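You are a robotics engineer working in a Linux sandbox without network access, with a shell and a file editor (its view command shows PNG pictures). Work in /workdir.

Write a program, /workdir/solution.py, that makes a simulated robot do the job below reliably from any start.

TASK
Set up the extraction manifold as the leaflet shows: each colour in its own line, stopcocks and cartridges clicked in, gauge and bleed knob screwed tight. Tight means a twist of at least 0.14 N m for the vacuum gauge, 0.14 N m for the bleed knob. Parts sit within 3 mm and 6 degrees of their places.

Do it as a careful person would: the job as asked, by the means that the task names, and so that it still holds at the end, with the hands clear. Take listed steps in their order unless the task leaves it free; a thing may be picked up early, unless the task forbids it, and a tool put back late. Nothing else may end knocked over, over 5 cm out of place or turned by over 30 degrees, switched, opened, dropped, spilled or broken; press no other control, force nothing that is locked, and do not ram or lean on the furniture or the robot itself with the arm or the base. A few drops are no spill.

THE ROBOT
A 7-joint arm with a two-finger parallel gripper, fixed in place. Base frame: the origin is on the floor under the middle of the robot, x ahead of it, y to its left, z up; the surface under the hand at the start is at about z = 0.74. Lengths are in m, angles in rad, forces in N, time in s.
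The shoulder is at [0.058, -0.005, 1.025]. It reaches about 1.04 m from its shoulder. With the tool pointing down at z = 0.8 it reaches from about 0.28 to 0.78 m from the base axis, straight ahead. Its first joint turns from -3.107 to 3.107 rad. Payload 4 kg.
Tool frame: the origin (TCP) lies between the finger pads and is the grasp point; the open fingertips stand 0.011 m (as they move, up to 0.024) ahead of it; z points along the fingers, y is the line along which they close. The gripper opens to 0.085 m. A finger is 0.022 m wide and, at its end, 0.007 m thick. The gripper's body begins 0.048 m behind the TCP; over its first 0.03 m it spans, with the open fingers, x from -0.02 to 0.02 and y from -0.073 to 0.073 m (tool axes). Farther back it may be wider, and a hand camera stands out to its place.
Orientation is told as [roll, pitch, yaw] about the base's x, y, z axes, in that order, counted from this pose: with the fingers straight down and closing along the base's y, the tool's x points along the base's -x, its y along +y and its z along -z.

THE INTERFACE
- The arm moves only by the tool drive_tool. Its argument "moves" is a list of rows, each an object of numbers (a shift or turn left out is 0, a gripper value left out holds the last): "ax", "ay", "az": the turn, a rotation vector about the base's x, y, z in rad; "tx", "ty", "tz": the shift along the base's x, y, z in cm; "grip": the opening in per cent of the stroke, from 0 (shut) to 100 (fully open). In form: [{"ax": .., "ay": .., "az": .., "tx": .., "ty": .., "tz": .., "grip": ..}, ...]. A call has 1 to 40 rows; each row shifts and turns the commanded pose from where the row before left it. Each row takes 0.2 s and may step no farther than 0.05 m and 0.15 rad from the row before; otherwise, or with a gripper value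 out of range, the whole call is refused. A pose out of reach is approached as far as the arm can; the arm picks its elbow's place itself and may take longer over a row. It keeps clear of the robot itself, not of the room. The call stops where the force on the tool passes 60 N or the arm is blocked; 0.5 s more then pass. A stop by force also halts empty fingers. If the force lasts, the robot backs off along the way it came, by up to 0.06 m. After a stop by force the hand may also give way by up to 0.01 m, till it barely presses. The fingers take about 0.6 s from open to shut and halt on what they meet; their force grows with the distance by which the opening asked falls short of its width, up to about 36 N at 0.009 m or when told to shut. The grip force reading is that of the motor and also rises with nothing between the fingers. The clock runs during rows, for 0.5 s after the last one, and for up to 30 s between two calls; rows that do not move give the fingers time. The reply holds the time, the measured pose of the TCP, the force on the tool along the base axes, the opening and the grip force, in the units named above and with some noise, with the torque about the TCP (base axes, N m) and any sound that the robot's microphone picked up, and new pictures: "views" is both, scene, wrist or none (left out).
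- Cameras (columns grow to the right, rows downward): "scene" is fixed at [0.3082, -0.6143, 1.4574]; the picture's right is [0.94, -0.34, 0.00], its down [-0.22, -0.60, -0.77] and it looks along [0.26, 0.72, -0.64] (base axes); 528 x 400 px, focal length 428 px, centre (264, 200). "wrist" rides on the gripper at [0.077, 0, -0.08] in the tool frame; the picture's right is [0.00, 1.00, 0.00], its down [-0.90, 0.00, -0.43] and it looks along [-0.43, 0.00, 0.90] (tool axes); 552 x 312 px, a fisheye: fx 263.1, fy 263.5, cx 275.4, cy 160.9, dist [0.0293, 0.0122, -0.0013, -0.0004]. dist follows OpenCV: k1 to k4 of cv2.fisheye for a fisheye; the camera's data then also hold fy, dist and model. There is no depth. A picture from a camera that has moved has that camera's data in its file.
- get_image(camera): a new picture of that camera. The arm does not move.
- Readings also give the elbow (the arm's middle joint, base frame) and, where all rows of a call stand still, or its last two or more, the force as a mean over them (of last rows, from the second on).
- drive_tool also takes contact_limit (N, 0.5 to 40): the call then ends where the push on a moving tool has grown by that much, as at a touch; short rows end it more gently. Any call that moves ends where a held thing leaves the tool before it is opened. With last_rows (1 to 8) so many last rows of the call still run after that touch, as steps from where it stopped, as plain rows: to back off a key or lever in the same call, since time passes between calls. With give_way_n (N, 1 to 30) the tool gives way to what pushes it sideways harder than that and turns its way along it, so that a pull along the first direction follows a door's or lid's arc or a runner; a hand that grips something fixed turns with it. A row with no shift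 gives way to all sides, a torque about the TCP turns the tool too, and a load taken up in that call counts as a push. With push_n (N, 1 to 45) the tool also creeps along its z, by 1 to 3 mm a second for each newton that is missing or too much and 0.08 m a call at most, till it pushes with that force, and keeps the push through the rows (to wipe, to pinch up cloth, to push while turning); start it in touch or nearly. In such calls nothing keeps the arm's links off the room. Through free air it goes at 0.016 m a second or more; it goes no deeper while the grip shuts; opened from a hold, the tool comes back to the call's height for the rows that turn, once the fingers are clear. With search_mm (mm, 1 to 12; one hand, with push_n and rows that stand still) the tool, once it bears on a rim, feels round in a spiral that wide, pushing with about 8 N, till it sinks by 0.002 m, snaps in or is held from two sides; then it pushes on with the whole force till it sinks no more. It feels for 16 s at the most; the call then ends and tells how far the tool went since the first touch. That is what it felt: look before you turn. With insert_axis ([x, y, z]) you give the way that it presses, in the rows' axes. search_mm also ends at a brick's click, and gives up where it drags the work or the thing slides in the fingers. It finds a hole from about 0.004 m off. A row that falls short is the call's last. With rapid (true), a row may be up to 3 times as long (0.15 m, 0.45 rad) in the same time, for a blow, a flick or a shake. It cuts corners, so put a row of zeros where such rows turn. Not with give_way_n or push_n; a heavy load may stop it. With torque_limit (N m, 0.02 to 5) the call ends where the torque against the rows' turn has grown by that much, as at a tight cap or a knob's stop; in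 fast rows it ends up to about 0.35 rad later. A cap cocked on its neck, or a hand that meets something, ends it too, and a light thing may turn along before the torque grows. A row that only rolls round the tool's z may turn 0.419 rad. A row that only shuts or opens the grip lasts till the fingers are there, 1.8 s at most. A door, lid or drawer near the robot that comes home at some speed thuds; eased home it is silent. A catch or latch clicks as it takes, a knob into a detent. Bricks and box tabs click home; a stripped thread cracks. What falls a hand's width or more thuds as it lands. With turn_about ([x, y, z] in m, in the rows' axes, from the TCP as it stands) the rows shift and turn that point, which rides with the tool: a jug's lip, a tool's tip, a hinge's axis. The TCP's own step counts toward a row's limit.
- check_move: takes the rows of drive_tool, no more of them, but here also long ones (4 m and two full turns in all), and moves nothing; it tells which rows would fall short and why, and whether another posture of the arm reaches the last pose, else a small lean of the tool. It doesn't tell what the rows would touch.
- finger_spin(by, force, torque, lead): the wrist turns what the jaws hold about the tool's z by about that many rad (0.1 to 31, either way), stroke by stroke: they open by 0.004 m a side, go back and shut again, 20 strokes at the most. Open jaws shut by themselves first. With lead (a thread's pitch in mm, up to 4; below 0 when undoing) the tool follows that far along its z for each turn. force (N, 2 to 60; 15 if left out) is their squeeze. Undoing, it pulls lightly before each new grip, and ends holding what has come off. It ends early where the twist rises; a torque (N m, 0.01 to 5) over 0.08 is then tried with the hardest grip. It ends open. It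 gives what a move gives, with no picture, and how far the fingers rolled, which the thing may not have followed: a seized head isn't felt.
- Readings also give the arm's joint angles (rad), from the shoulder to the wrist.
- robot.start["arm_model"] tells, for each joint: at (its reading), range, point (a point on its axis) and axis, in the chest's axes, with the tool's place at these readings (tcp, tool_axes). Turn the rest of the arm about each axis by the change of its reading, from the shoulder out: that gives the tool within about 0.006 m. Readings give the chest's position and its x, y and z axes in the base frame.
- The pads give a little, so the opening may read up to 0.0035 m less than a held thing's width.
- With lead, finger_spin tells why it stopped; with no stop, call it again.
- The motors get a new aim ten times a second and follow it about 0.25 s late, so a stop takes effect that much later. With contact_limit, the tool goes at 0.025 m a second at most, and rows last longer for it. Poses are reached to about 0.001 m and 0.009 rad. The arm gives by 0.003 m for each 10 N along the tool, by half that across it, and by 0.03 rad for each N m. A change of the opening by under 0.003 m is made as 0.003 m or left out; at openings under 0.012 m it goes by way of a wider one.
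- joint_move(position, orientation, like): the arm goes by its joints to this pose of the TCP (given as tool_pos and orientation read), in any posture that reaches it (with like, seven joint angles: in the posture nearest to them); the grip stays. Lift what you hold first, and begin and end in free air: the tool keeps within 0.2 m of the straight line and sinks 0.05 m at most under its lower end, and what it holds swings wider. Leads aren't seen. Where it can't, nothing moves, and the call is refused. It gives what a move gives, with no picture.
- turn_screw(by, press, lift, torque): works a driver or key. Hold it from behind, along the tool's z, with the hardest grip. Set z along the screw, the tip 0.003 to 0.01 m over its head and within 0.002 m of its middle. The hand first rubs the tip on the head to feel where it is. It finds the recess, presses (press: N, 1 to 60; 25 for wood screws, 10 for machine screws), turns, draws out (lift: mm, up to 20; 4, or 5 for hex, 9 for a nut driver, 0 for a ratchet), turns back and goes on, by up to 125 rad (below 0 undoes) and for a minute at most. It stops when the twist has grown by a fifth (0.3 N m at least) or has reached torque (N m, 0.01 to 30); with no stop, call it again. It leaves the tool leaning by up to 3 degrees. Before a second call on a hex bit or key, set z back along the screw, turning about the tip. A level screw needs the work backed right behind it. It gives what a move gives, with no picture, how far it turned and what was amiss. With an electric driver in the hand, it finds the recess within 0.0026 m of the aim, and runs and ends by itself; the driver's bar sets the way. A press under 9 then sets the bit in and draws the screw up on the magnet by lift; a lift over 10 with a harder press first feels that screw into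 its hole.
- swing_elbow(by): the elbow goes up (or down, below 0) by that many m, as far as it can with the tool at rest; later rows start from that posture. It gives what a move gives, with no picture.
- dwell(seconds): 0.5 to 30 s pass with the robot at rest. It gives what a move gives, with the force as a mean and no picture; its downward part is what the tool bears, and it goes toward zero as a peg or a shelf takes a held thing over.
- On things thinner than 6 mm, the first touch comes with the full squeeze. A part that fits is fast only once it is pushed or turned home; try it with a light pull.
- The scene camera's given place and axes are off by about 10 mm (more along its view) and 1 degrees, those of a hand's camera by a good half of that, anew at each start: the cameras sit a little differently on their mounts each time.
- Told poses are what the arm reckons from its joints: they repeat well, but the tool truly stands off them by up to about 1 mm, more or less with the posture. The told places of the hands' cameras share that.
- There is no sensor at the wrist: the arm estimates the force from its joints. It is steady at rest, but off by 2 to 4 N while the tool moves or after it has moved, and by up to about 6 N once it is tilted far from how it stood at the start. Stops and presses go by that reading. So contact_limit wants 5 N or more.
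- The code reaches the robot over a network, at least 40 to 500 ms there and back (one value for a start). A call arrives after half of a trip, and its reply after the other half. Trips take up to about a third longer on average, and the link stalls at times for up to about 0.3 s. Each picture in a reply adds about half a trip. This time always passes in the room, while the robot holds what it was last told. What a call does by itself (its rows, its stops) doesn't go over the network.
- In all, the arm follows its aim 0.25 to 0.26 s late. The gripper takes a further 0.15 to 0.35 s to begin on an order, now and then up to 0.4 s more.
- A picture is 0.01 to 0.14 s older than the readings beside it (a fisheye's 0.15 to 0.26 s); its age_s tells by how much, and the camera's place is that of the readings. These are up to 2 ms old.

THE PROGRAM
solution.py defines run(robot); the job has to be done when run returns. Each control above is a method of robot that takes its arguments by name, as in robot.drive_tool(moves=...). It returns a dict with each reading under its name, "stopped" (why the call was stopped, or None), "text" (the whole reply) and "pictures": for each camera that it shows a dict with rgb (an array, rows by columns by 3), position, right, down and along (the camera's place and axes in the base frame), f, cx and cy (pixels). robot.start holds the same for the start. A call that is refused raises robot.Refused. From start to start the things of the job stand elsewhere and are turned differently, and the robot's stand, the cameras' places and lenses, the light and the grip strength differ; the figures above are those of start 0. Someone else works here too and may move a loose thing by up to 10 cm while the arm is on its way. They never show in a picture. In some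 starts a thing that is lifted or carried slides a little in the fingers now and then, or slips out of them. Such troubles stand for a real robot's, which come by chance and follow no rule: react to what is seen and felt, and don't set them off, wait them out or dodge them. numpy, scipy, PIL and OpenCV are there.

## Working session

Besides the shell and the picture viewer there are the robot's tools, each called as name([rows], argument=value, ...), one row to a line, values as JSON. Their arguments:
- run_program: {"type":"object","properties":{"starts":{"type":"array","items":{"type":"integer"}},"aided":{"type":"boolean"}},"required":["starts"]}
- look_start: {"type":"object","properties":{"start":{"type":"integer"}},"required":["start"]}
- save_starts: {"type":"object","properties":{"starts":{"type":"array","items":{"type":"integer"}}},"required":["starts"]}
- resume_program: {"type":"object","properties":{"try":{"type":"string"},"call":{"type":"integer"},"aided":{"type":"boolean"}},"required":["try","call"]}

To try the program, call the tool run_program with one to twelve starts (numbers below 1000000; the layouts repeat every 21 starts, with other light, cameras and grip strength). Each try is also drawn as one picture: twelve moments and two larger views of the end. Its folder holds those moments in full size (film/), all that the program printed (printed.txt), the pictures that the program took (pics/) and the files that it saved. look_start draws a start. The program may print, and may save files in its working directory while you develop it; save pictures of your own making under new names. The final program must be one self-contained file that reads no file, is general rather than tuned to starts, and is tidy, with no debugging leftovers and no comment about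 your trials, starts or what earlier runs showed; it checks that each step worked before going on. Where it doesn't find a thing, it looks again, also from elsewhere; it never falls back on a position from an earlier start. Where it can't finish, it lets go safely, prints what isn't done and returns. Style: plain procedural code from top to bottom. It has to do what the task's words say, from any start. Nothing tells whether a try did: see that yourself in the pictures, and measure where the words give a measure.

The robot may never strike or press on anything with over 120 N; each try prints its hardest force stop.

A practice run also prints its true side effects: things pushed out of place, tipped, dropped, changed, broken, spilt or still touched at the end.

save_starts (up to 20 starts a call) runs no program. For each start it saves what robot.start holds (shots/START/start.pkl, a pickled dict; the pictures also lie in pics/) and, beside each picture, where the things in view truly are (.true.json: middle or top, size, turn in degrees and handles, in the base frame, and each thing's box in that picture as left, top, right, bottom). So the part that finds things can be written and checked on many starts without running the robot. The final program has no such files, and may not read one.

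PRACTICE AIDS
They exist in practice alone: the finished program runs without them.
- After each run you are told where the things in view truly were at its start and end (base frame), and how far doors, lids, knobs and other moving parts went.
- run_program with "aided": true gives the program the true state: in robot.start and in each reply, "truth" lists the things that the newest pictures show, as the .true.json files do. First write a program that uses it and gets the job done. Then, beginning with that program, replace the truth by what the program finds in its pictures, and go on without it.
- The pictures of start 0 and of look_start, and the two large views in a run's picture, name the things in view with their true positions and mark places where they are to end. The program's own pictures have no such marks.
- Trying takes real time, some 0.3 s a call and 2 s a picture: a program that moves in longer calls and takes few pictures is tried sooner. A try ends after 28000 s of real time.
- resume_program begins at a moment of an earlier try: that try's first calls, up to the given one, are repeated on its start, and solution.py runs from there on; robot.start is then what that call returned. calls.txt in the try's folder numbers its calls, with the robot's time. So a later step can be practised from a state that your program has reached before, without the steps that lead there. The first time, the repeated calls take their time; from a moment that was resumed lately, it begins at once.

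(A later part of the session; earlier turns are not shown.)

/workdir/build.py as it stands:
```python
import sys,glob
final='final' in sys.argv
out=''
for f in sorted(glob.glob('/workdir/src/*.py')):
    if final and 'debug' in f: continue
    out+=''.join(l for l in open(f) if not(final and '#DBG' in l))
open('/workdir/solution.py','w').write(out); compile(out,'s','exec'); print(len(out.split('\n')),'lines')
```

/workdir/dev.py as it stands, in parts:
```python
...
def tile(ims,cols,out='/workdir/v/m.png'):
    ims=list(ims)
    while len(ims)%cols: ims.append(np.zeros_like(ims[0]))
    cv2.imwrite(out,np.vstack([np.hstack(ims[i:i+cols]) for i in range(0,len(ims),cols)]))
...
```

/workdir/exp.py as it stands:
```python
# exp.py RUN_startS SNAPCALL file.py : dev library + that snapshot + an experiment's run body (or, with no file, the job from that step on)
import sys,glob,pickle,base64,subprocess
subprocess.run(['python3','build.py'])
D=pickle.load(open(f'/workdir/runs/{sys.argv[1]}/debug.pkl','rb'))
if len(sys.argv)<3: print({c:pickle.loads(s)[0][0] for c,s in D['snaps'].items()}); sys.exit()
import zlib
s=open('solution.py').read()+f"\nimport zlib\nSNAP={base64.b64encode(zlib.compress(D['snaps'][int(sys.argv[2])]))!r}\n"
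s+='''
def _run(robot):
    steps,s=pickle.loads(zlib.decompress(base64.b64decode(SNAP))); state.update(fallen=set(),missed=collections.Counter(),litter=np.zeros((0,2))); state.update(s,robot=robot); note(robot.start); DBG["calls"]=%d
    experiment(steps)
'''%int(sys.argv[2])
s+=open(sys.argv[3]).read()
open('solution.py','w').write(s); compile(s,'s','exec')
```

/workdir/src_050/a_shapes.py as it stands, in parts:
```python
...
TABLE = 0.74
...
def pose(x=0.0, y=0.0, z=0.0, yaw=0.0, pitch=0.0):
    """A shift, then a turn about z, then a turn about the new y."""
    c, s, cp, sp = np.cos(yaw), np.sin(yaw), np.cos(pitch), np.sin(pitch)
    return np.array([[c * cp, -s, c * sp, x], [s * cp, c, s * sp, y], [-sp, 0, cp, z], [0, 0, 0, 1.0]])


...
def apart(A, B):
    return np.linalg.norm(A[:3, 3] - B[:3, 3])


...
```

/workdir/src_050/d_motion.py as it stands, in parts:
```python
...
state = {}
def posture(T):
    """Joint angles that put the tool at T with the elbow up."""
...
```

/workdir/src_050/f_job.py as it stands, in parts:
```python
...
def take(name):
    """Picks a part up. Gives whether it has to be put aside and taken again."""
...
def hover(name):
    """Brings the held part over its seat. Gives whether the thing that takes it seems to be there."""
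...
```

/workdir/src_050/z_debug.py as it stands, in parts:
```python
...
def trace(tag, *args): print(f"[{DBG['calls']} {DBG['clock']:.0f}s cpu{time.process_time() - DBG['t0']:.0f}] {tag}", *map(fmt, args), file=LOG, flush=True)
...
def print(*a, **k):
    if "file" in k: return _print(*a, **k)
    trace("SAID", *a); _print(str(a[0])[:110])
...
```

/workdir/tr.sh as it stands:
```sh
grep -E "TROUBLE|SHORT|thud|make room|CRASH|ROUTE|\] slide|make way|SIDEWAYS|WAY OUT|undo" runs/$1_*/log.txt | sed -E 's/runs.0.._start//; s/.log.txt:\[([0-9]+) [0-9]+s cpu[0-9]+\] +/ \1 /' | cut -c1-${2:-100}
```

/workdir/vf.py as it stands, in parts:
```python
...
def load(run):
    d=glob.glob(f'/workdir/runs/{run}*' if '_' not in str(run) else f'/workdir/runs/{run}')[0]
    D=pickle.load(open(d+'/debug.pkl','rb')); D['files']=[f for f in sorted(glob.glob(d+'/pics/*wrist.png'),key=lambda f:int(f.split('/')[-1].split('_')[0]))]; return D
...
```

View /workdir/runs/051_start3004/film.png

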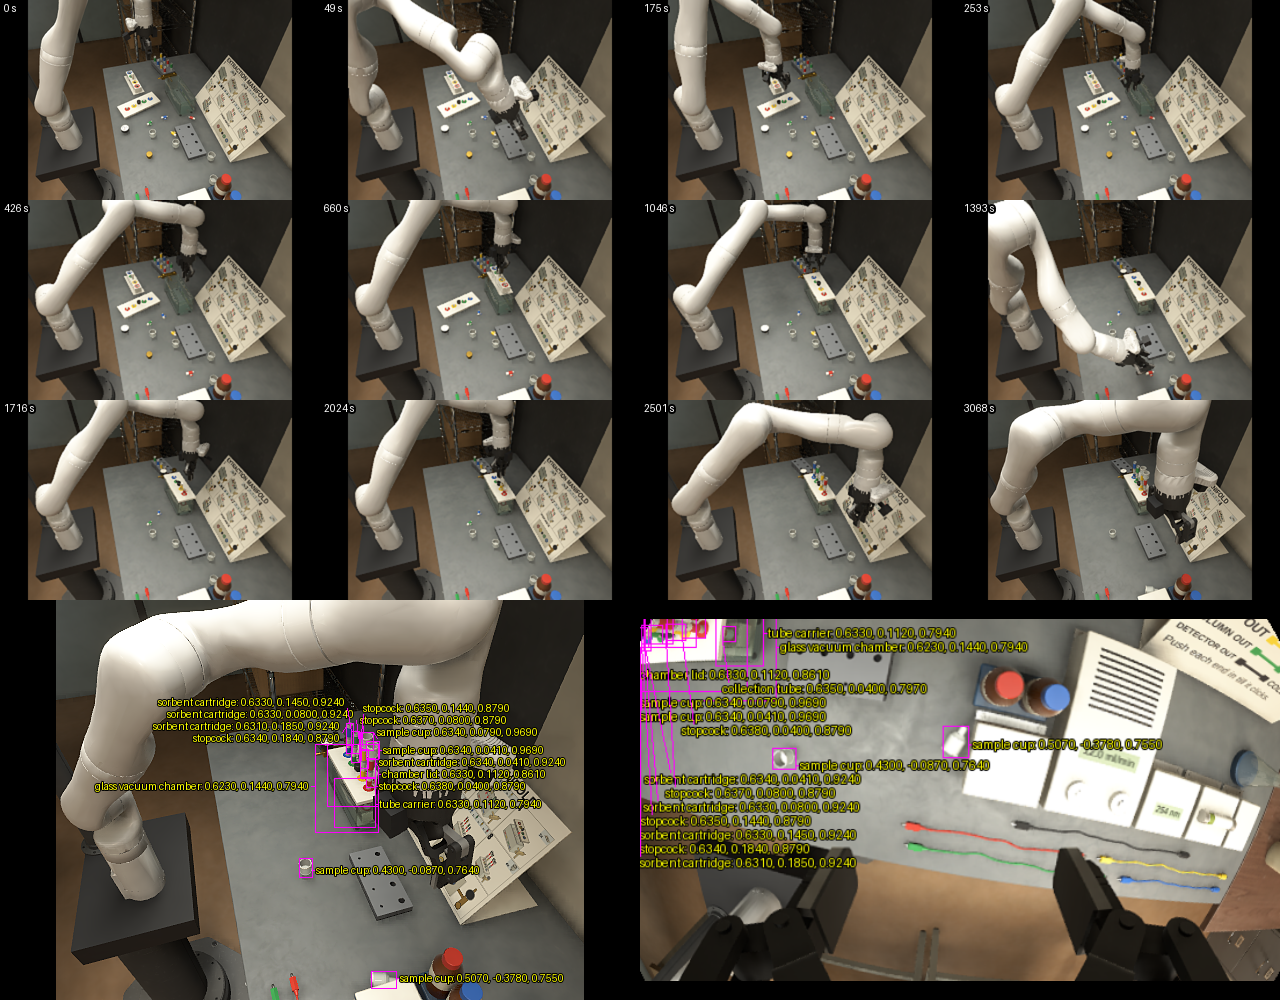

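View /workdir/runs/051_start3012/film.png

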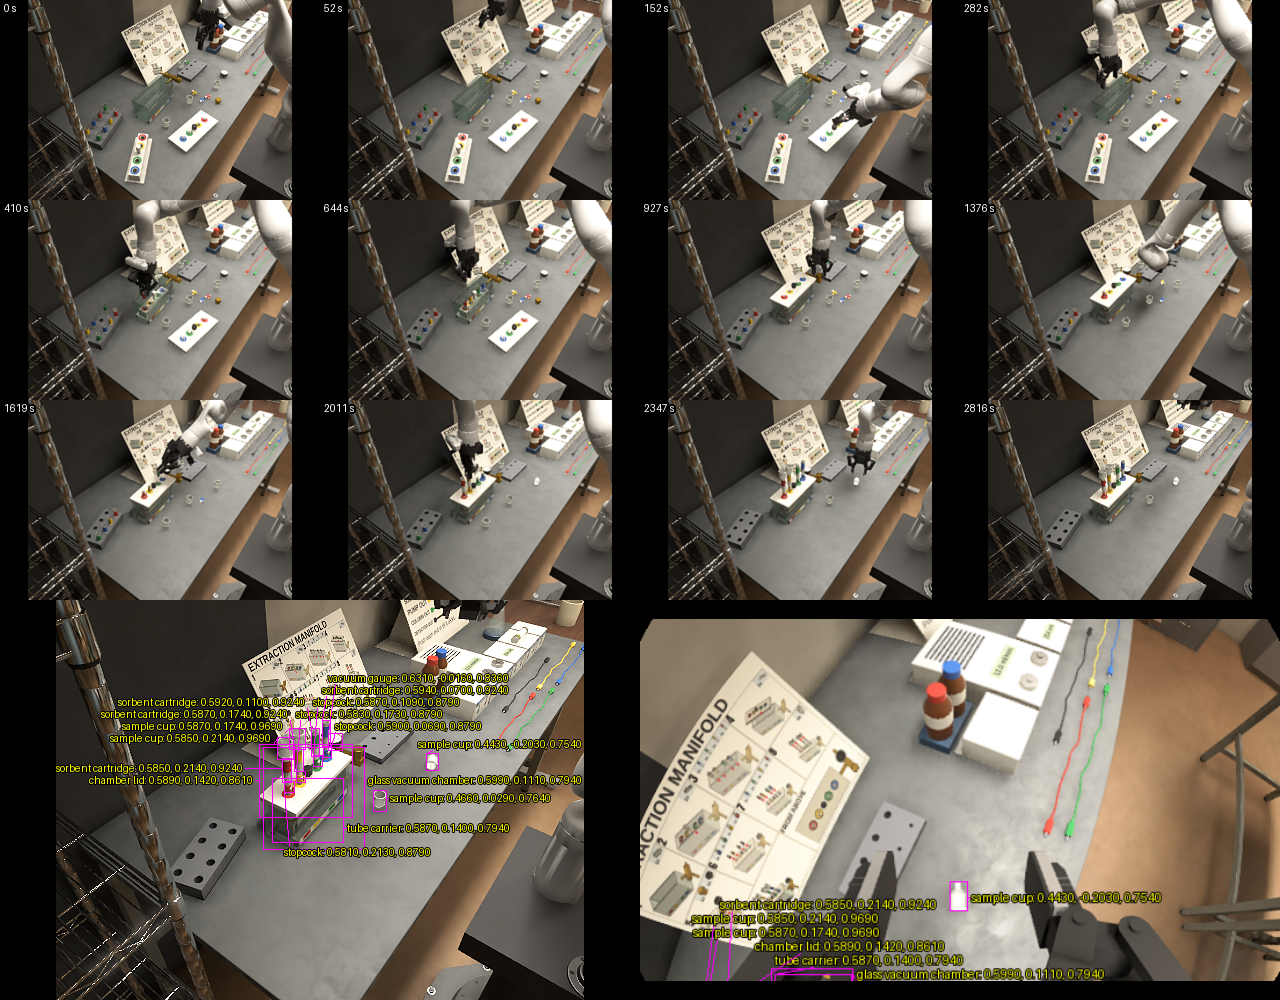

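```bash
cd /workdir && cat vf.py | head -50; for s in 3004 3012; do echo == $s; python3 - <<E
import glob,json,re
fs=sorted(glob.glob('runs/051_start$s/pics/*_wrist.json'),key=lambda f:int(f.split('/')[-1].split('_')[0]))
print(len(fs)); print(json.load(open(fs[-1])).keys())
print(' '.join('%s:(%.2f,%.2f,%.2f)'%(f.split('/')[-1].split('_')[0],*json.load(open(f))['position']) for f in fs[-150:] if 'position' in json.load(open(f))))
E
done
```

```text
# vf.py RUN(_startS) fit numbers...   (n:k = k-th picture; options size=, margin=, cols=)
from dev import *
use('c_search','d_motion')
def load(run):
    d=glob.glob(f'/workdir/runs/{run}*' if '_' not in str(run) else f'/workdir/runs/{run}')[0]
    D=pickle.load(open(d+'/debug.pkl','rb')); D['files']=[f for f in sorted(glob.glob(d+'/pics/*wrist.png'),key=lambda f:int(f.split('/')[-1].split('_')[0]))]; return D
def pics_of(D,n):
    out=[]
    for i,gap,P_,tool in D['fits'][n]['pics']:
        p=pic(D['files'][i],gap); p['pose']=P_; p['tool']=tool; p['fingers']=placed(fingers(gap),tool); p['gap']=gap; out.append(p)
    return out
def blockers_of(f): return [placed(shape_of(*k),T) for k,T in f['things'].items() if k!=f['name']] or []
if __name__=='__main__':
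    o=dict(size=320,margin=14,cols=4); o.update({a.split('=')[0]:int(a.split('=')[1]) for a in sys.argv if '=' in a})
    D=load(sys.argv[1]); ims=[]
    for a in sys.argv[2:]:
        if '=' in a: continue
        n,k=(list(map(int,a.split(':')))+[0])[:2]; f=D['fits'][n]; p=pics_of(D,n)[k]
        ims.append(overlay(p,[placed(shape_of(*f['name']),f['T'])],o['size'],o['margin'],blockers_of(f),'%s %s %s %.2f'%(a,f['tag'],f['name'],f['share'])))
    tile(ims,min(o['cols'],len(ims)))
== 3004
293
dict_keys(['position', 'right', 'down', 'along', 'f', 'cx', 'cy', 'fy', 'dist', 'model', 'age_s'])
652:(0.74,0.17,1.14) 654:(0.57,0.17,1.14) 656:(0.40,0.17,1.14) 658:(0.40,-0.06,1.14) 660:(0.57,-0.06,1.14) 662:(0.74,-0.06,1.14) 664:(0.74,-0.29,1.14) 666:(0.57,-0.29,1.14) 668:(0.40,-0.29,1.14) 670:(0.68,0.05,1.03) 672:(0.67,0.13,1.03) 675:(0.64,0.19,1.03) 677:(0.61,0.27,1.03) 679:(0.49,0.29,1.14) 681:(0.66,0.29,1.14) 683:(0.65,0.06,1.14) 685:(0.49,0.06,1.14) 687:(0.49,-0.17,1.14) 689:(0.66,-0.17,1.14) 691:(0.68,0.04,1.03) 693:(0.66,0.13,1.03) 696:(0.63,0.16,1.04) 703:(0.68,0.04,1.03) 705:(0.65,0.13,1.03) 707:(0.64,0.13,1.10) 709:(0.69,0.08,1.10) 712:(0.66,0.03,1.10) 714:(0.67,0.04,1.04) 716:(0.66,0.12,1.04) 719:(0.63,0.00,1.05) 726:(0.63,0.00,1.03) 728:(0.63,0.00,1.00) 734:(0.58,0.15,1.03) 736:(0.73,0.08,1.03) 746:(0.59,-0.01,1.03) 749:(0.59,0.16,1.03) 761:(0.47,-0.04,0.91) 765:(0.47,0.04,0.91) 770:(0.49,0.03,0.91) 783:(0.49,0.05,0.91) 787:(0.47,0.13,0.91) 792:(0.42,0.10,0.94) 801:(0.58,0.26,0.94) 803:(0.59,0.26,0.92) 811:(0.59,0.06,1.03) 813:(0.59,0.22,1.03) 825:(0.54,0.01,0.91) 829:(0.53,0.10,0.91) 834:(0.49,0.03,0.94) 843:(0.59,0.31,0.94) 845:(0.59,0.30,0.93) 854:(0.59,0.10,1.03) 856:(0.59,0.26,1.03) 866:(0.59,0.10,1.03) 868:(0.59,0.27,1.03) 880:(0.70,0.33,0.97) 882:(0.65,0.42,0.97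) 885:(0.67,0.42,0.96) 893:(0.71,0.04,1.08) 895:(0.71,0.05,1.06) 904:(0.69,0.38,0.97) 907:(0.64,0.47,0.97) 910:(0.66,0.47,0.96) 918:(0.67,0.15,1.08) 920:(0.66,0.15,1.06) 929:(0.67,0.48,0.97) 931:(0.61,0.50,0.98) 936:(0.62,0.53,0.98) 944:(0.67,0.16,1.10) 946:(0.67,0.16,1.08) 955:(0.68,0.43,0.97) 957:(0.62,0.51,0.97) 960:(0.66,0.49,0.97) 968:(0.64,0.24,1.09) 970:(0.64,0.24,1.07) 980:(0.65,-0.33,0.92) 982:(0.69,-0.25,0.92) 985:(0.69,-0.33,0.93) 993:(0.71,0.04,1.12) 995:(0.71,0.04,1.10) 1001:(0.69,0.04,1.13) 1004:(0.54,-0.23,0.92) 1006:(0.56,-0.14,0.92) 1009:(0.59,-0.19,0.93) 1018:(0.63,0.16,1.12) 1020:(0.63,0.16,1.10) 1028:(0.69,0.09,1.13) 1032:(0.60,-0.38,0.93) 1035:(0.69,-0.35,1.04) 1039:(0.60,-0.38,0.96) 1052:(0.60,-0.38,0.93) 1055:(0.69,-0.35,1.04) 1057:(0.64,-0.34,1.10) 1059:(0.64,-0.40,1.10) 1061:(0.59,-0.42,1.10) 1064:(0.53,-0.37,0.96) 1068:(0.56,-0.41,0.96) 1072:(0.40,0.40,1.14) 1074:(0.57,0.40,1.14) 1076:(0.74,0.40,1.14) 1078:(0.74,0.17,1.14) 1080:(0.57,0.17,1.14) 1082:(0.40,0.17,1.14) 1084:(0.40,-0.06,1.14) 1086:(0.57,-0.06,1.14) 1088:(0.74,-0.06,1.14) 1090:(0.74,-0.29,1.14) 1092:(0.57,-0.29,1.14) 1094:(0.40,-0.29,1.14) 1097:(0.51,-0.44,0.91) 1100:(0.57,-0.37,0.94) 1105:(0.51,-0.44,0.91) 1108:(0.57,-0.36,0.94) 1112:(0.55,-0.35,1.10) 1114:(0.55,-0.41,1.10) 1116:(0.49,-0.43,1.10) 1119:(0.51,-0.44,0.91) 1122:(0.57,-0.37,0.94) 1127:(0.51,-0.44,0.91) 1130:(0.57,-0.36,0.94) 1133:(0.55,-0.35,1.10) 1135:(0.55,-0.41,1.10) 1137:(0.49,-0.43,1.10) 1140:(0.51,-0.44,0.91) 1143:(0.57,-0.37,0.94) 1148:(0.51,-0.43,0.91) 1151:(0.57,-0.37,0.94) 1154:(0.55,-0.35,1.10) 1156:(0.55,-0.41,1.10) 1158:(0.49,-0.43,1.10) 1161:(0.51,-0.44,0.91) 1164:(0.57,-0.37,0.94) 1169:(0.51,-0.44,0.91) 1173:(0.57,-0.36,0.94) 1176:(0.55,-0.35,1.10) 1178:(0.55,-0.41,1.10) 1180:(0.49,-0.43,1.10) 1183:(0.51,-0.44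,0.91) 1186:(0.57,-0.37,0.94) 1191:(0.51,-0.44,0.91) 1194:(0.57,-0.37,0.94) 1197:(0.55,-0.35,1.10) 1199:(0.55,-0.41,1.10) 1201:(0.49,-0.43,1.10) 1204:(0.51,-0.44,0.91) 1207:(0.57,-0.36,0.94) 1212:(0.51,-0.39,0.92) 1215:(0.57,-0.36,0.94) 1220:(0.51,-0.39,0.92) 1223:(0.57,-0.36,0.94)
== 3012
197
dict_keys(['position', 'right', 'down', 'along', 'f', 'cx', 'cy', 'fy', 'dist', 'model', 'age_s'])
185:(0.65,0.19,0.98) 189:(0.77,0.29,0.97) 192:(0.73,0.39,0.97) 195:(0.77,0.35,0.98) 204:(0.59,0.17,1.00) 206:(0.59,0.17,0.98) 216:(0.66,0.12,0.98) 220:(0.74,0.38,0.97) 223:(0.68,0.47,0.97) 226:(0.74,0.44,0.98) 235:(0.60,0.01,1.00) 237:(0.60,0.01,0.98) 247:(0.66,0.07,0.98) 249:(0.48,0.13,0.99) 252:(0.70,0.15,0.99) 254:(0.46,0.15,0.97) 256:(0.27,0.17,0.97) 259:(0.42,0.21,0.93) 268:(0.55,0.08,1.01) 270:(0.54,0.08,0.98) 276:(0.67,0.16,1.08) 280:(0.39,-0.11,0.91) 284:(0.41,-0.03,0.91) 287:(0.44,-0.08,0.92) 296:(0.64,-0.02,0.98) 298:(0.64,-0.02,0.96) 313:(0.44,-0.33,0.91) 315:(0.49,-0.26,0.91) 318:(0.50,-0.31,0.92) 328:(0.67,-0.08,0.98) 330:(0.67,-0.08,0.96) 340:(0.45,-0.12,0.91) 343:(0.46,-0.03,0.91) 348:(0.43,-0.04,0.94) 357:(0.51,0.11,0.94) 359:(0.51,0.11,0.92) 364:(0.51,0.11,0.92) 369:(0.51,0.11,0.92) 375:(0.51,0.11,0.93) 380:(0.51,0.11,0.92) 385:(0.51,0.11,0.93) 390:(0.51,0.11,0.92) 395:(0.51,0.11,0.92) 401:(0.68,0.22,1.03) 403:(0.53,0.13,1.03) 414:(0.62,0.30,1.03) 416:(0.63,0.13,1.03) 428:(0.53,-0.11,0.93) 431:(0.53,-0.02,0.91) 437:(0.47,-0.13,0.90) 452:(0.52,-0.20,0.91) 456:(0.54,-0.12,0.91) 462:(0.48,-0.10,0.93) 471:(0.56,0.30,0.96) 473:(0.57,0.30,0.94) 481:(0.53,0.10,1.03) 483:(0.56,0.26,1.03) 493:(0.62,0.26,1.03) 495:(0.63,0.09,1.03) 507:(0.68,-0.32,0.91) 511:(0.71,-0.24,0.91) 517:(0.60,-0.26,0.91) 532:(0.60,-0.43,0.93) 536:(0.59,-0.36,0.92) 541:(0.56,-0.36,0.94) 550:(0.51,0.00,0.94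) 552:(0.51,0.00,0.92) 557:(0.51,0.01,0.92) 562:(0.51,0.00,0.92) 567:(0.51,0.00,0.93) 575:(0.68,0.12,1.04) 577:(0.55,0.03,1.03) 587:(0.63,0.19,1.03) 589:(0.64,0.03,1.03) 602:(0.47,-0.08,0.91) 606:(0.47,0.01,0.91) 611:(0.51,-0.02,0.91) 624:(0.52,-0.20,0.91) 628:(0.54,-0.12,0.91) 634:(0.49,-0.12,0.94) 643:(0.62,-0.06,0.94) 645:(0.62,-0.06,0.92) 653:(0.65,0.14,1.03) 655:(0.62,-0.02,1.03) 665:(0.63,0.15,1.03) 667:(0.64,-0.01,1.03) 680:(0.73,0.28,0.97) 682:(0.69,0.37,0.97) 685:(0.69,0.38,0.96) 693:(0.66,0.24,1.08) 695:(0.66,0.24,1.06) 704:(0.72,0.33,0.97) 706:(0.67,0.42,0.97) 709:(0.67,0.43,0.96) 718:(0.62,0.24,1.08) 720:(0.62,0.24,1.06) 730:(0.69,0.43,0.97) 732:(0.63,0.45,0.98) 737:(0.69,0.46,0.97) 745:(0.65,0.13,1.09) 747:(0.65,0.13,1.07) 756:(0.71,0.38,0.97) 758:(0.65,0.46,0.97) 761:(0.69,0.43,0.97) 770:(0.62,0.12,1.09) 773:(0.62,0.12,1.07) 782:(0.68,-0.24,0.92) 784:(0.70,-0.16,0.92) 787:(0.71,-0.25,0.93) 795:(0.66,0.24,1.12) 797:(0.66,0.24,1.10) 803:(0.64,0.23,1.13) 806:(0.48,0.21,0.93) 809:(0.49,0.28,0.95) 814:(0.41,0.25,0.93) 824:(0.60,0.25,1.12) 826:(0.60,0.25,1.10) 832:(0.64,0.19,1.13) 835:(0.44,-0.20,0.92) 837:(0.47,-0.12,0.92) 840:(0.45,-0.11,1.10) 842:(0.47,-0.17,1.10) 844:(0.41,-0.20,1.10) 847:(0.46,-0.26,0.91) 849:(0.49,-0.18,0.91) 854:(0.43,-0.19,0.94) 875:(0.45,-0.26,0.91) 877:(0.49,-0.18,0.91) 882:(0.43,-0.19,0.94) 902:(0.46,-0.26,0.91) 904:(0.49,-0.18,0.91) 909:(0.43,-0.19,0.94) 929:(0.46,-0.26,0.91) 932:(0.49,-0.18,0.91) 937:(0.43,-0.19,0.94) 956:(0.46,-0.26,0.91) 958:(0.49,-0.18,0.91) 963:(0.43,-0.19,0.94) 983:(0.46,-0.26,0.91) 985:(0.49,-0.18,0.91) 990:(0.43,-0.19,0.94) 1011:(0.46,-0.26,0.91) 1013:(0.49,-0.18,0.91) 1018:(0.43,-0.19,0.94) 1038:(0.46,-0.26,0.91) 1040:(0.49,-0.18,0.91) 1045:(0.43,-0.19,0.94) 1066:(0.46,-0.26,0.91) 1068:(0.49,-0.18,0.91) 1073:(0.43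,-0.19,0.94)
```

```bash
cd /workdir
python3 build.py; sed -n 850,880p runs/051_start3012/calls.txt | tr '\n' ';'
```

```text
1965 lines
850 2434.1 s drive_tool;851 2436.4 s drive_tool;852 2439.8 s drive_tool;853 2445.3 s drive_tool;854 2447.2 s drive_tool;855 2450.6 s drive_tool;856 2452.0 s drive_tool;857 2453.7 s drive_tool;858 2455.2 s drive_tool;859 2456.8 s drive_tool;860 2458.2 s drive_tool;861 2462.5 s joint_move;862 2464.0 s drive_tool;863 2465.1 s drive_tool;864 2472.2 s joint_move;865 2473.3 s drive_tool;866 2475.7 s drive_tool;867 2476.8 s drive_tool;868 2482.3 s joint_move;869 2483.4 s drive_tool;870 2484.5 s drive_tool;871 2486.2 s drive_tool;872 2487.3 s drive_tool;873 2489.4 s drive_tool;874 2490.8 s drive_tool;875 2492.5 s drive_tool;876 2495.0 s drive_tool;877 2498.4 s drive_tool;878 2502.6 s joint_move;879 2504.1 s drive_tool;880 2507.1 s drive_tool;
```

run_program(starts=[3004,3012], aided=true)

```text
start 3004: the program ran to its end; ended at 2315 s after 905 calls; force stops 0; side effects: none; picture: runs/052_start3004/film.png
truly, at the start (base frame, m): glass vacuum chamber middle [0.625, 0.134, 0.794], turned 93.0 degrees; tube carrier middle [0.423, 0.336, 0.783], turned 97.0 degrees; chamber lid middle [0.414, 0.141, 0.76], turned 16.0 degrees; collection tube middle [0.671, 0.412, 0.784], turned -79.0 degrees; sample cup middle [0.43, -0.087, 0.764], turned 36.0 degrees; collection tube middle [0.653, 0.502, 0.784], turned -79.0 degrees; sample cup middle [0.516, -0.172, 0.764], turned 167.0 degrees; collection tube middle [0.68, 0.367, 0.784], turned -79.0 degrees; sample cup middle [0.638, -0.277, 0.764], turned -160.0 degrees; collection tube middle [0.662, 0.457, 0.784], turned -79.0 degrees; sample cup middle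 [0.598, -0.373, 0.764], turned 24.0 degrees; stopcock middle [0.659, -0.029, 0.746], turned 47.0 degrees; sorbent cartridge middle [0.633, 0.358, 0.779], turned -79.0 degrees; stopcock middle [0.534, -0.096, 0.746], turned 26.0 degrees; sorbent cartridge middle [0.624, 0.403, 0.779], turned -79.0 degrees; stopcock middle [0.439, -0.002, 0.746], turned -59.0 degrees
truly, at the end (base frame, m): glass vacuum chamber middle [0.623, 0.144, 0.794], turned 91.0 degrees; tube carrier middle [0.634, 0.112, 0.794], turned 91.0 degrees; chamber lid middle [0.634, 0.113, 0.861], turned 91.0 degrees; sample cup middle [0.632, 0.144, 0.969], turned 66.0 degrees; sample cup middle [0.632, 0.185, 0.969], turned -102.0 degrees; sample cup middle [0.635, 0.041, 0.969], turned -113.0 degrees; sample cup middle [0.635, 0.08, 0.969], turned 40.0 degrees; stopcock middle [0.639, 0.041, 0.879], turned 91.0 degrees; sorbent cartridge middle [0.636, 0.041, 0.924], turned -136.0 degrees; stopcock middle [0.638, 0.081, 0.879], turned 91.0 degrees; sorbent cartridge middle [0.635, 0.081, 0.924], turned -76.0 degrees; stopcock middle [0.636, 0.145, 0.879], turned 91.0 degrees; sorbent cartridge middle [0.633, 0.145, 0.924], turned -149.0 degrees; stopcock middle [0.635, 0.185, 0.879], turned 89.0 degrees; sorbent cartridge middle [0.632, 0.185, 0.924], turned -44.0 degrees; vacuum gauge middle [0.597, 0.272, 0.836], turned 134.0 degrees
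The manifold is set up.

start 3012: the program ran to its end; ended at 2280 s after 786 calls; force stops 0; side effects: none; picture: runs/052_start3012/film.png
truly, at the start (base frame, m): glass vacuum chamber middle [0.6, 0.111, 0.794], turned -86.0 degrees; tube carrier middle [0.461, 0.4, 0.783], turned 119.0 degrees; chamber lid middle [0.363, 0.16, 0.76], turned 83.0 degrees; collection tube middle [0.7, 0.367, 0.784], turned -74.0 degrees; sample cup middle [0.472, 0.211, 0.764], turned -10.0 degrees; collection tube middle [0.675, 0.456, 0.784], turned -74.0 degrees; sample cup middle [0.466, 0.029, 0.764], turned 34.0 degrees; collection tube middle [0.712, 0.323, 0.784], turned -74.0 degrees; sample cup middle [0.654, -0.189, 0.764], turned -175.0 degrees; collection tube middle [0.687, 0.412, 0.784], turned -74.0 degrees; sample cup middle [0.415, -0.15, 0.764], turned -173.0 degrees; stopcock middle [0.416, -0.067, 0.746], turned 155.0 degrees; sorbent cartridge middle [0.666, 0.31, 0.779], turned -74.0 degrees; stopcock middle [0.486, -0.052, 0.746], turned 76.0 degrees; sorbent cartridge middle [0.654, 0.354, 0.779], turned -74.0 degrees; stopcock middle [0.656, -0.259, 0.746], turned 91.0 degrees
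truly, at the end (base frame, m): glass vacuum chamber middle [0.6, 0.111, 0.794], turned -86.0 degrees; tube carrier middle [0.589, 0.141, 0.794], turned -86.0 degrees; chamber lid middle [0.588, 0.141, 0.861], turned -86.0 degrees; sample cup middle [0.584, 0.213, 0.969], turned -142.0 degrees; sample cup middle [0.593, 0.069, 0.969], turned -127.0 degrees; sample cup middle [0.586, 0.173, 0.969], turned -51.0 degrees; sample cup middle [0.591, 0.109, 0.969], turned -124.0 degrees; stopcock middle [0.58, 0.213, 0.879], turned -87.0 degrees; sorbent cartridge middle [0.584, 0.213, 0.924], turned -130.0 degrees; stopcock middle [0.582, 0.173, 0.879], turned -87.0 degrees; sorbent cartridge middle [0.586, 0.173, 0.924], turned -86.0 degrees; stopcock middle [0.587, 0.109, 0.879], turned -87.0 degrees; sorbent cartridge middle [0.59, 0.11, 0.924], turned -70.0 degrees; stopcock middle [0.589, 0.069, 0.879], turned -85.0 degrees; sorbent cartridge middle [0.593, 0.07, 0.924], turned -41.0 degrees; vacuum gauge middle [0.631, -0.016, 0.836], turned 151.0 degrees
The manifold is set up.
```

```bash
cd /workdir && sh tr.sh 052; python3 exp.py 052_start3012; python3 exp.py 052_start3004; cat x1.py x2.py; sed -n 780,853p runs/051_start3012/calls.txt | sed 's/drive_tool//' | tr '\n' ';'
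```

```text
3004 61 slide 2 [0.63 0.1 ] 1.626 [0.63 0.12] 1.626 [0.02 0.04 0.11]
3004 76 make room early [('stopcock', 0), ('stopcock', 3)]
3004 105 make room early [('stopcock', 3)]
3004 471 HEARD ['heard: thud']
3004 471 TROUBLE ('stopcock', 1) it slipped out of the fingers
1965 lines
{57: ('chamber',), 63: ('carrier',), 93: ('tube', 0), 122: ('tube', 1), 153: ('tube', 2), 182: ('tube', 3), 211: ('lid',), 238: ('bleed knob',), 267: ('gauge',), 293: ('stopcock', 0), 348: ('stopcock', 1), 425: ('stopcock', 2), 500: ('stopcock', 3), 576: ('cartridge', 0), 599: ('cartridge', 1), 624: ('cartridge', 2), 648: ('cartridge', 3), 673: ('cup', 0), 700: ('cup', 1), 727: ('cup', 2), 751: ('cup', 3)}
1965 lines
{57: ('chamber',), 133: ('carrier',), 161: ('tube', 0), 190: ('tube', 1), 221: ('tube', 2), 250: ('tube', 3), 279: ('lid',), 316: ('bleed knob',), 345: ('gauge',), 390: ('stopcock', 0), 451: ('stopcock', 1), 561: ('stopcock', 2), 624: ('stopcock', 3), 690: ('cartridge', 0), 713: ('cartridge', 1), 737: ('cartridge', 2), 761: ('cartridge', 3), 785: ('cup', 0), 810: ('cup', 1), 840: ('cup', 2), 865: ('cup', 3)}

def experiment(steps):
    name=steps[0]; take(name)
    T=pose(0.43,-0.27,TABLE+0.012,2.0,0.0); goal=T@inverse(state["hold"])
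    goal=within_reach(pose(*goal[:3,3],np.pi+0.4,0.5)@DOWN)
    travel(raised(goal,0.05)); move(goal); state["held"]=None; jaws(0.06); move(raised(state["tool"],0.08))
    state["things"][name]=state["origin"]; state["fallen"].add(name)
    install(name); print("done")
def experiment(steps):
    part=PARTS["cartridge"]
    for line,off in ((0,0),(1,0.0018),(2,0)):
        name=("cartridge",line)
        take(name); hover(name)
        move(raised(lined_up(name), part.depth + 0.01), step=0.01)
        picture = photograph(); recheck((part.host,), picture, seat_of(name)[:3, 3]); regard_hold(picture)
        goal=lined_up(name)@pose(off)
        move(raised(goal, part.depth + 0.005), step=0.003)
        reply = move(raised(goal, -0.009), step=0.002, contact_limit=6)
        trace("touch",(state["tool"][2,3]-goal[2,3])*1000,reply["ft_force"])
        for k in range(9 if line<2 else 4):
            reply=call("drive_tool",moves=[{"tz":-.2},{},{}])
            trace("  deeper",(state["tool"][2,3]-goal[2,3])*1000,reply["ft_force"])
        regard_hold(photograph()); trace("left by picture",(state["things"][name][2,3]-seat_of(name)[2,3])*1000)
        let_go()
        if line==2:
            top=seat_of(name)@pose(z=HEIGHT["cartridge"]+.014,yaw=yaw_of(inverse(seat_of(name))@state["tool"]))@DOWN@pose(z=-fingertip(0))
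            jaws(0); move(top); trace("top press",clicks()); move(raised(top,.02))
        state["on"][name]=("lid",); trace("sits",sits(name))
780 2267.3 s joint_move;781 2268.3 s ;782 2274.1 s joint_move;783 2275.2 s ;784 2281.3 s joint_move;785 2282.4 s ;786 2287.1 s joint_move;787 2288.5 s ;788 2289.6 s ;789 2296.7 s joint_move;790 2297.8 s ;791 2300.2 s ;792 2301.3 s ;793 2306.3 s joint_move;794 2307.4 s ;795 2308.4 s ;796 2310.3 s ;797 2311.4 s ;798 2313.4 s ;799 2314.9 s ;800 2316.6 s ;801 2318.9 s ;802 2322.7 s ;803 2328.9 s ;804 2330.8 s ;805 2333.6 s ;806 2334.9 s ;807 2336.6 s ;808 2338.0 s ;809 2339.7 s ;810 2341.1 s ;811 2345.7 s joint_move;812 2347.2 s ;813 2348.2 s ;814 2355.3 s joint_move;815 2356.4 s ;816 2358.9 s ;817 2360.0 s ;818 2365.4 s joint_move;819 2366.5 s ;820 2367.6 s ;821 2369.3 s ;822 2370.4 s ;823 2372.3 s ;824 2373.7 s ;825 2375.4 s ;826 2377.7 s ;827 2381.2 s ;828 2386.7 s ;829 2388.6 s ;830 2391.9 s ;831 2393.4 s ;832 2395.1 s ;833 2396.9 s ;834 2398.6 s ;835 2400.0 s ;836 2404.3 s joint_move;837 2405.7 s ;838 2406.8 s ;839 2413.9 s joint_move;840 2414.9 s ;841 2417.5 s ;842 2418.6 s ;843 2423.9 s joint_move;844 2425.1 s ;845 2426.2 s ;846 2428.0 s ;847 2429.1 s ;848 2430.9 s ;849 2432.4 s ;850 2434.1 s ;851 2436.4 s ;852 2439.8 s ;853 2445.3 s ;
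```

```bash
cd /workdir && python3 - <<'E'
from vf import *
tile([cv2.imread(f'runs/051_start3012/pics/{i}_wrist.png') for i in (313,315,835,837,847,849,854,875,882)],3)
E
```

```text
(no output)
```

View /workdir/v/m.png

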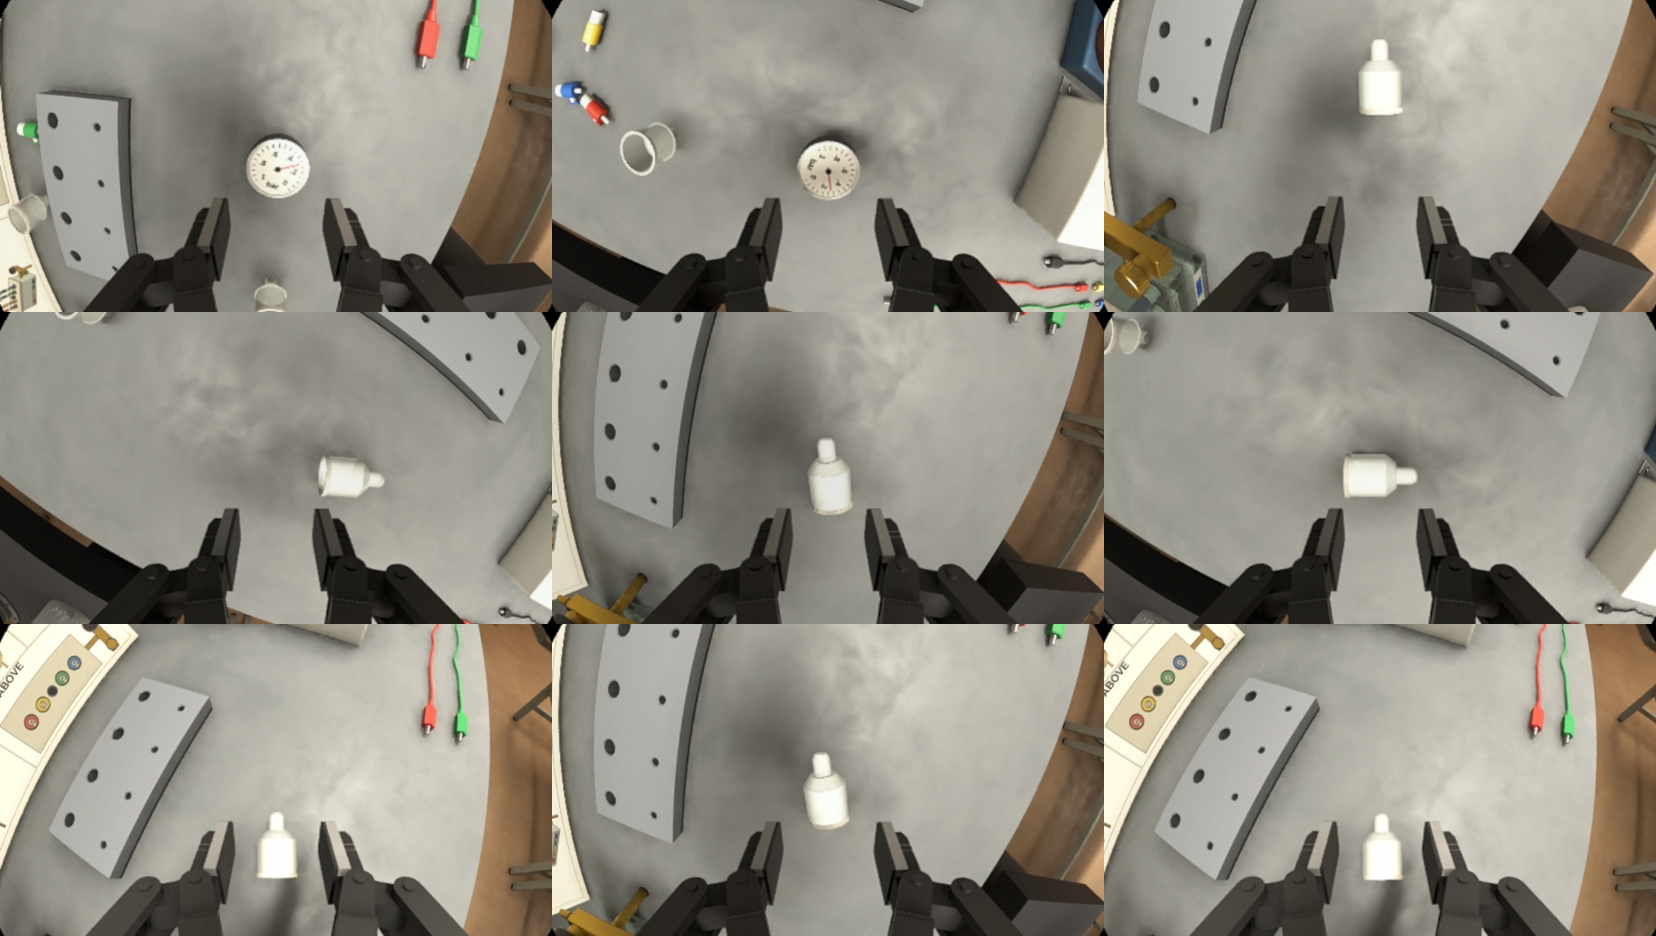

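```bash
cd /workdir && python3 - <<'E'
from vf import *
tile([cv2.imread(f'runs/051_start3012/pics/{i}_wrist.png') for i in (340,343,348,428,431,437,452,456,462)],3)
E
cat > x1.py <<'E'
def experiment(steps):
    name=steps[0]
    state["things"][name]=pose(0.443,-0.203,TABLE+0.0142,np.radians(114),np.pi/2)@pose(z=-0.024)
    try:
        take(name); trace("hold",state["hold"],state["joints"])
        hover(name)
    except Stuck as trouble:
        trace("TROUBLE",trouble,state["tool"],state["joints"],DBG["reply"]["text"],traceback.format_exc())
_by_joints=by_joints
def by_joints(goal):
    trace("by_joints",goal[:3,3],posture(goal),"from",state["joints"])
    r=_by_joints(goal); trace("   ->",r and r["text"][:200],state["joints"]); return r
_move=move
def move(*goals,**k):
    r=_move(*goals,**k); trace("move",len(goals),goals[-1][:3,3],posture(goals[-1]),"off",apart(state["tool"],goals[-1]),state["joints"]); return r
E
python3 exp.py 052_start3012 727 x1.py
```

```text
1965 lines
```

View /workdir/v/m.png

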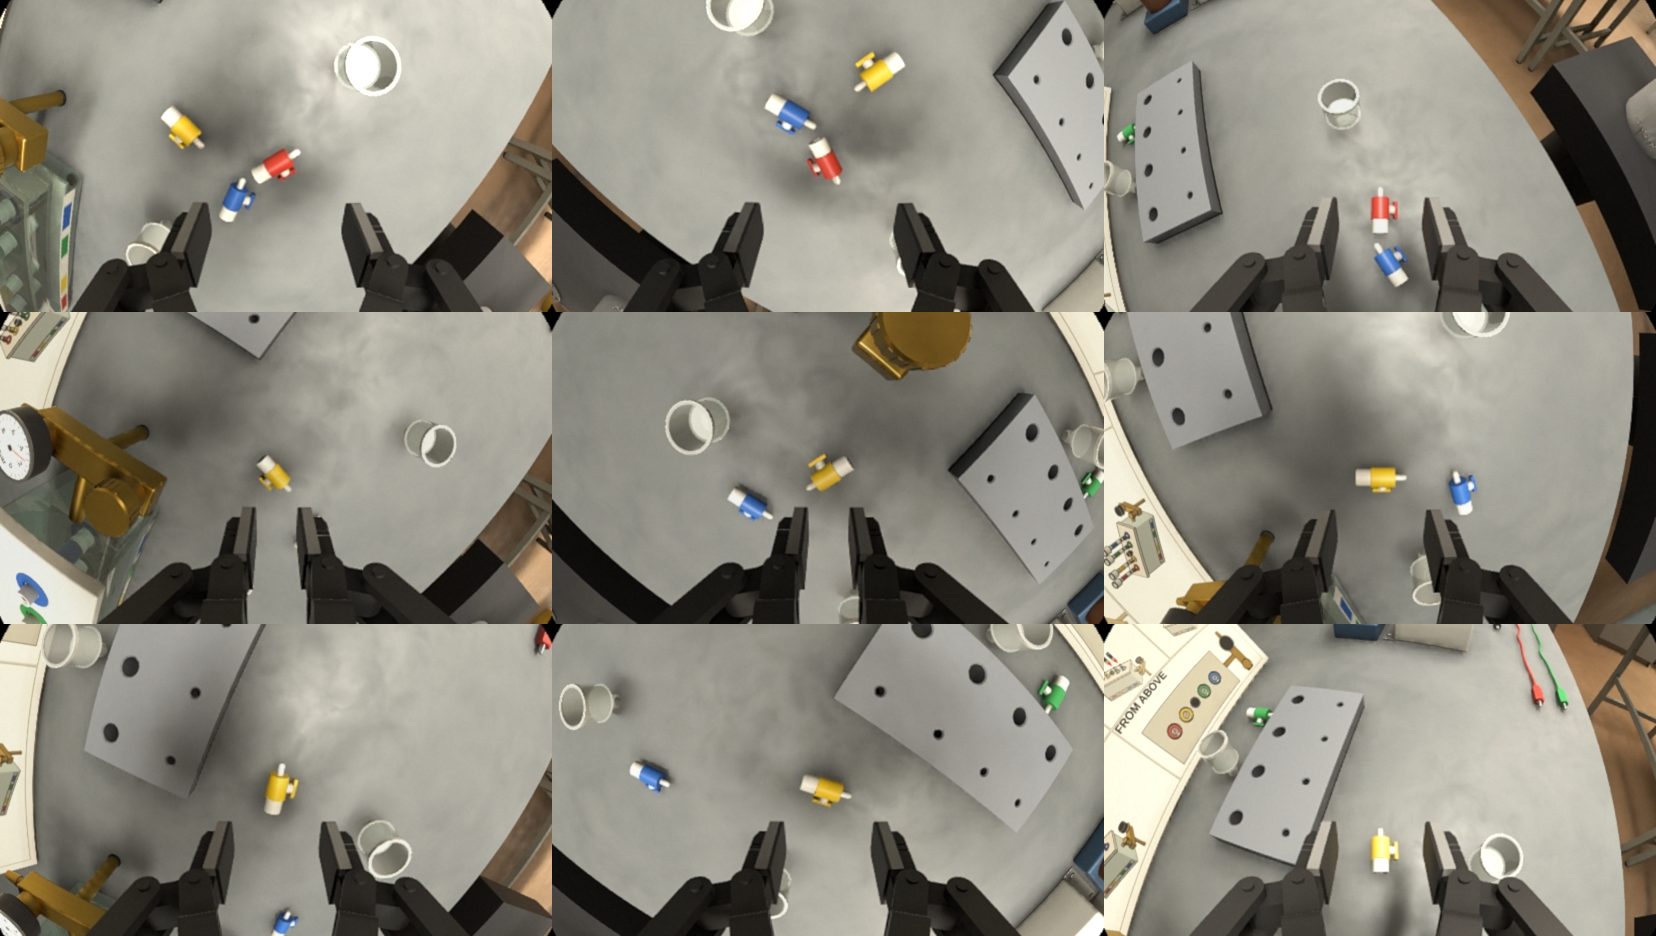

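resume_program(try="051_start3012", call=791, aided=true)

```text
start 3012: the program ran to its end; ended at 2345 s after 17 calls; force stops 0; side effects: spe cup is still touched; picture: runs/053_start3012/film.png
truly, at the start (base frame, m): glass vacuum chamber middle [0.6, 0.111, 0.794], turned -86.0 degrees; tube carrier middle [0.461, 0.4, 0.783], turned 119.0 degrees; chamber lid middle [0.363, 0.16, 0.76], turned 83.0 degrees; collection tube middle [0.7, 0.367, 0.784], turned -74.0 degrees; sample cup middle [0.472, 0.211, 0.764], turned -10.0 degrees; collection tube middle [0.675, 0.456, 0.784], turned -74.0 degrees; sample cup middle [0.466, 0.029, 0.764], turned 34.0 degrees; collection tube middle [0.712, 0.323, 0.784], turned -74.0 degrees; sample cup middle [0.654, -0.189, 0.764], turned -175.0 degrees; collection tube middle [0.687, 0.412, 0.784], turned -74.0 degrees; sample cup middle [0.415, -0.15, 0.764], turned -173.0 degrees; stopcock middle [0.416, -0.067, 0.746], turned 155.0 degrees; sorbent cartridge middle [0.666, 0.31, 0.779], turned -74.0 degrees; stopcock middle [0.486, -0.052, 0.746], turned 76.0 degrees; sorbent cartridge middle [0.654, 0.354, 0.779], turned -74.0 degrees; stopcock middle [0.656, -0.259, 0.746], turned 91.0 degrees
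truly, at the end (base frame, m): glass vacuum chamber middle [0.599, 0.111, 0.794], turned -86.0 degrees; tube carrier middle [0.587, 0.14, 0.794], turned -86.0 degrees; chamber lid middle [0.589, 0.142, 0.861], turned -87.0 degrees; sample cup middle [0.587, 0.174, 0.942], turned -85.0 degrees; sample cup middle [0.466, 0.029, 0.764], turned 34.0 degrees; sample cup middle [0.586, 0.214, 0.969], turned -113.0 degrees; sample cup middle [0.473, -0.177, 1.005], turned -150.0 degrees; stopcock middle [0.581, 0.214, 0.879], turned -86.0 degrees; sorbent cartridge middle [0.585, 0.214, 0.924], turned -130.0 degrees; stopcock middle [0.612, 0.172, 0.866], turned 22.0 degrees; sorbent cartridge middle [0.587, 0.174, 0.897], turned -86.0 degrees; stopcock middle [0.587, 0.11, 0.879], turned -88.0 degrees; sorbent cartridge middle [0.592, 0.111, 0.924], turned -71.0 degrees; stopcock middle [0.59, 0.07, 0.879], turned -86.0 degrees; sorbent cartridge middle [0.594, 0.07, 0.924], turned -42.0 degrees; vacuum gauge middle [0.63, -0.016, 0.836], turned 154.0 degrees
```

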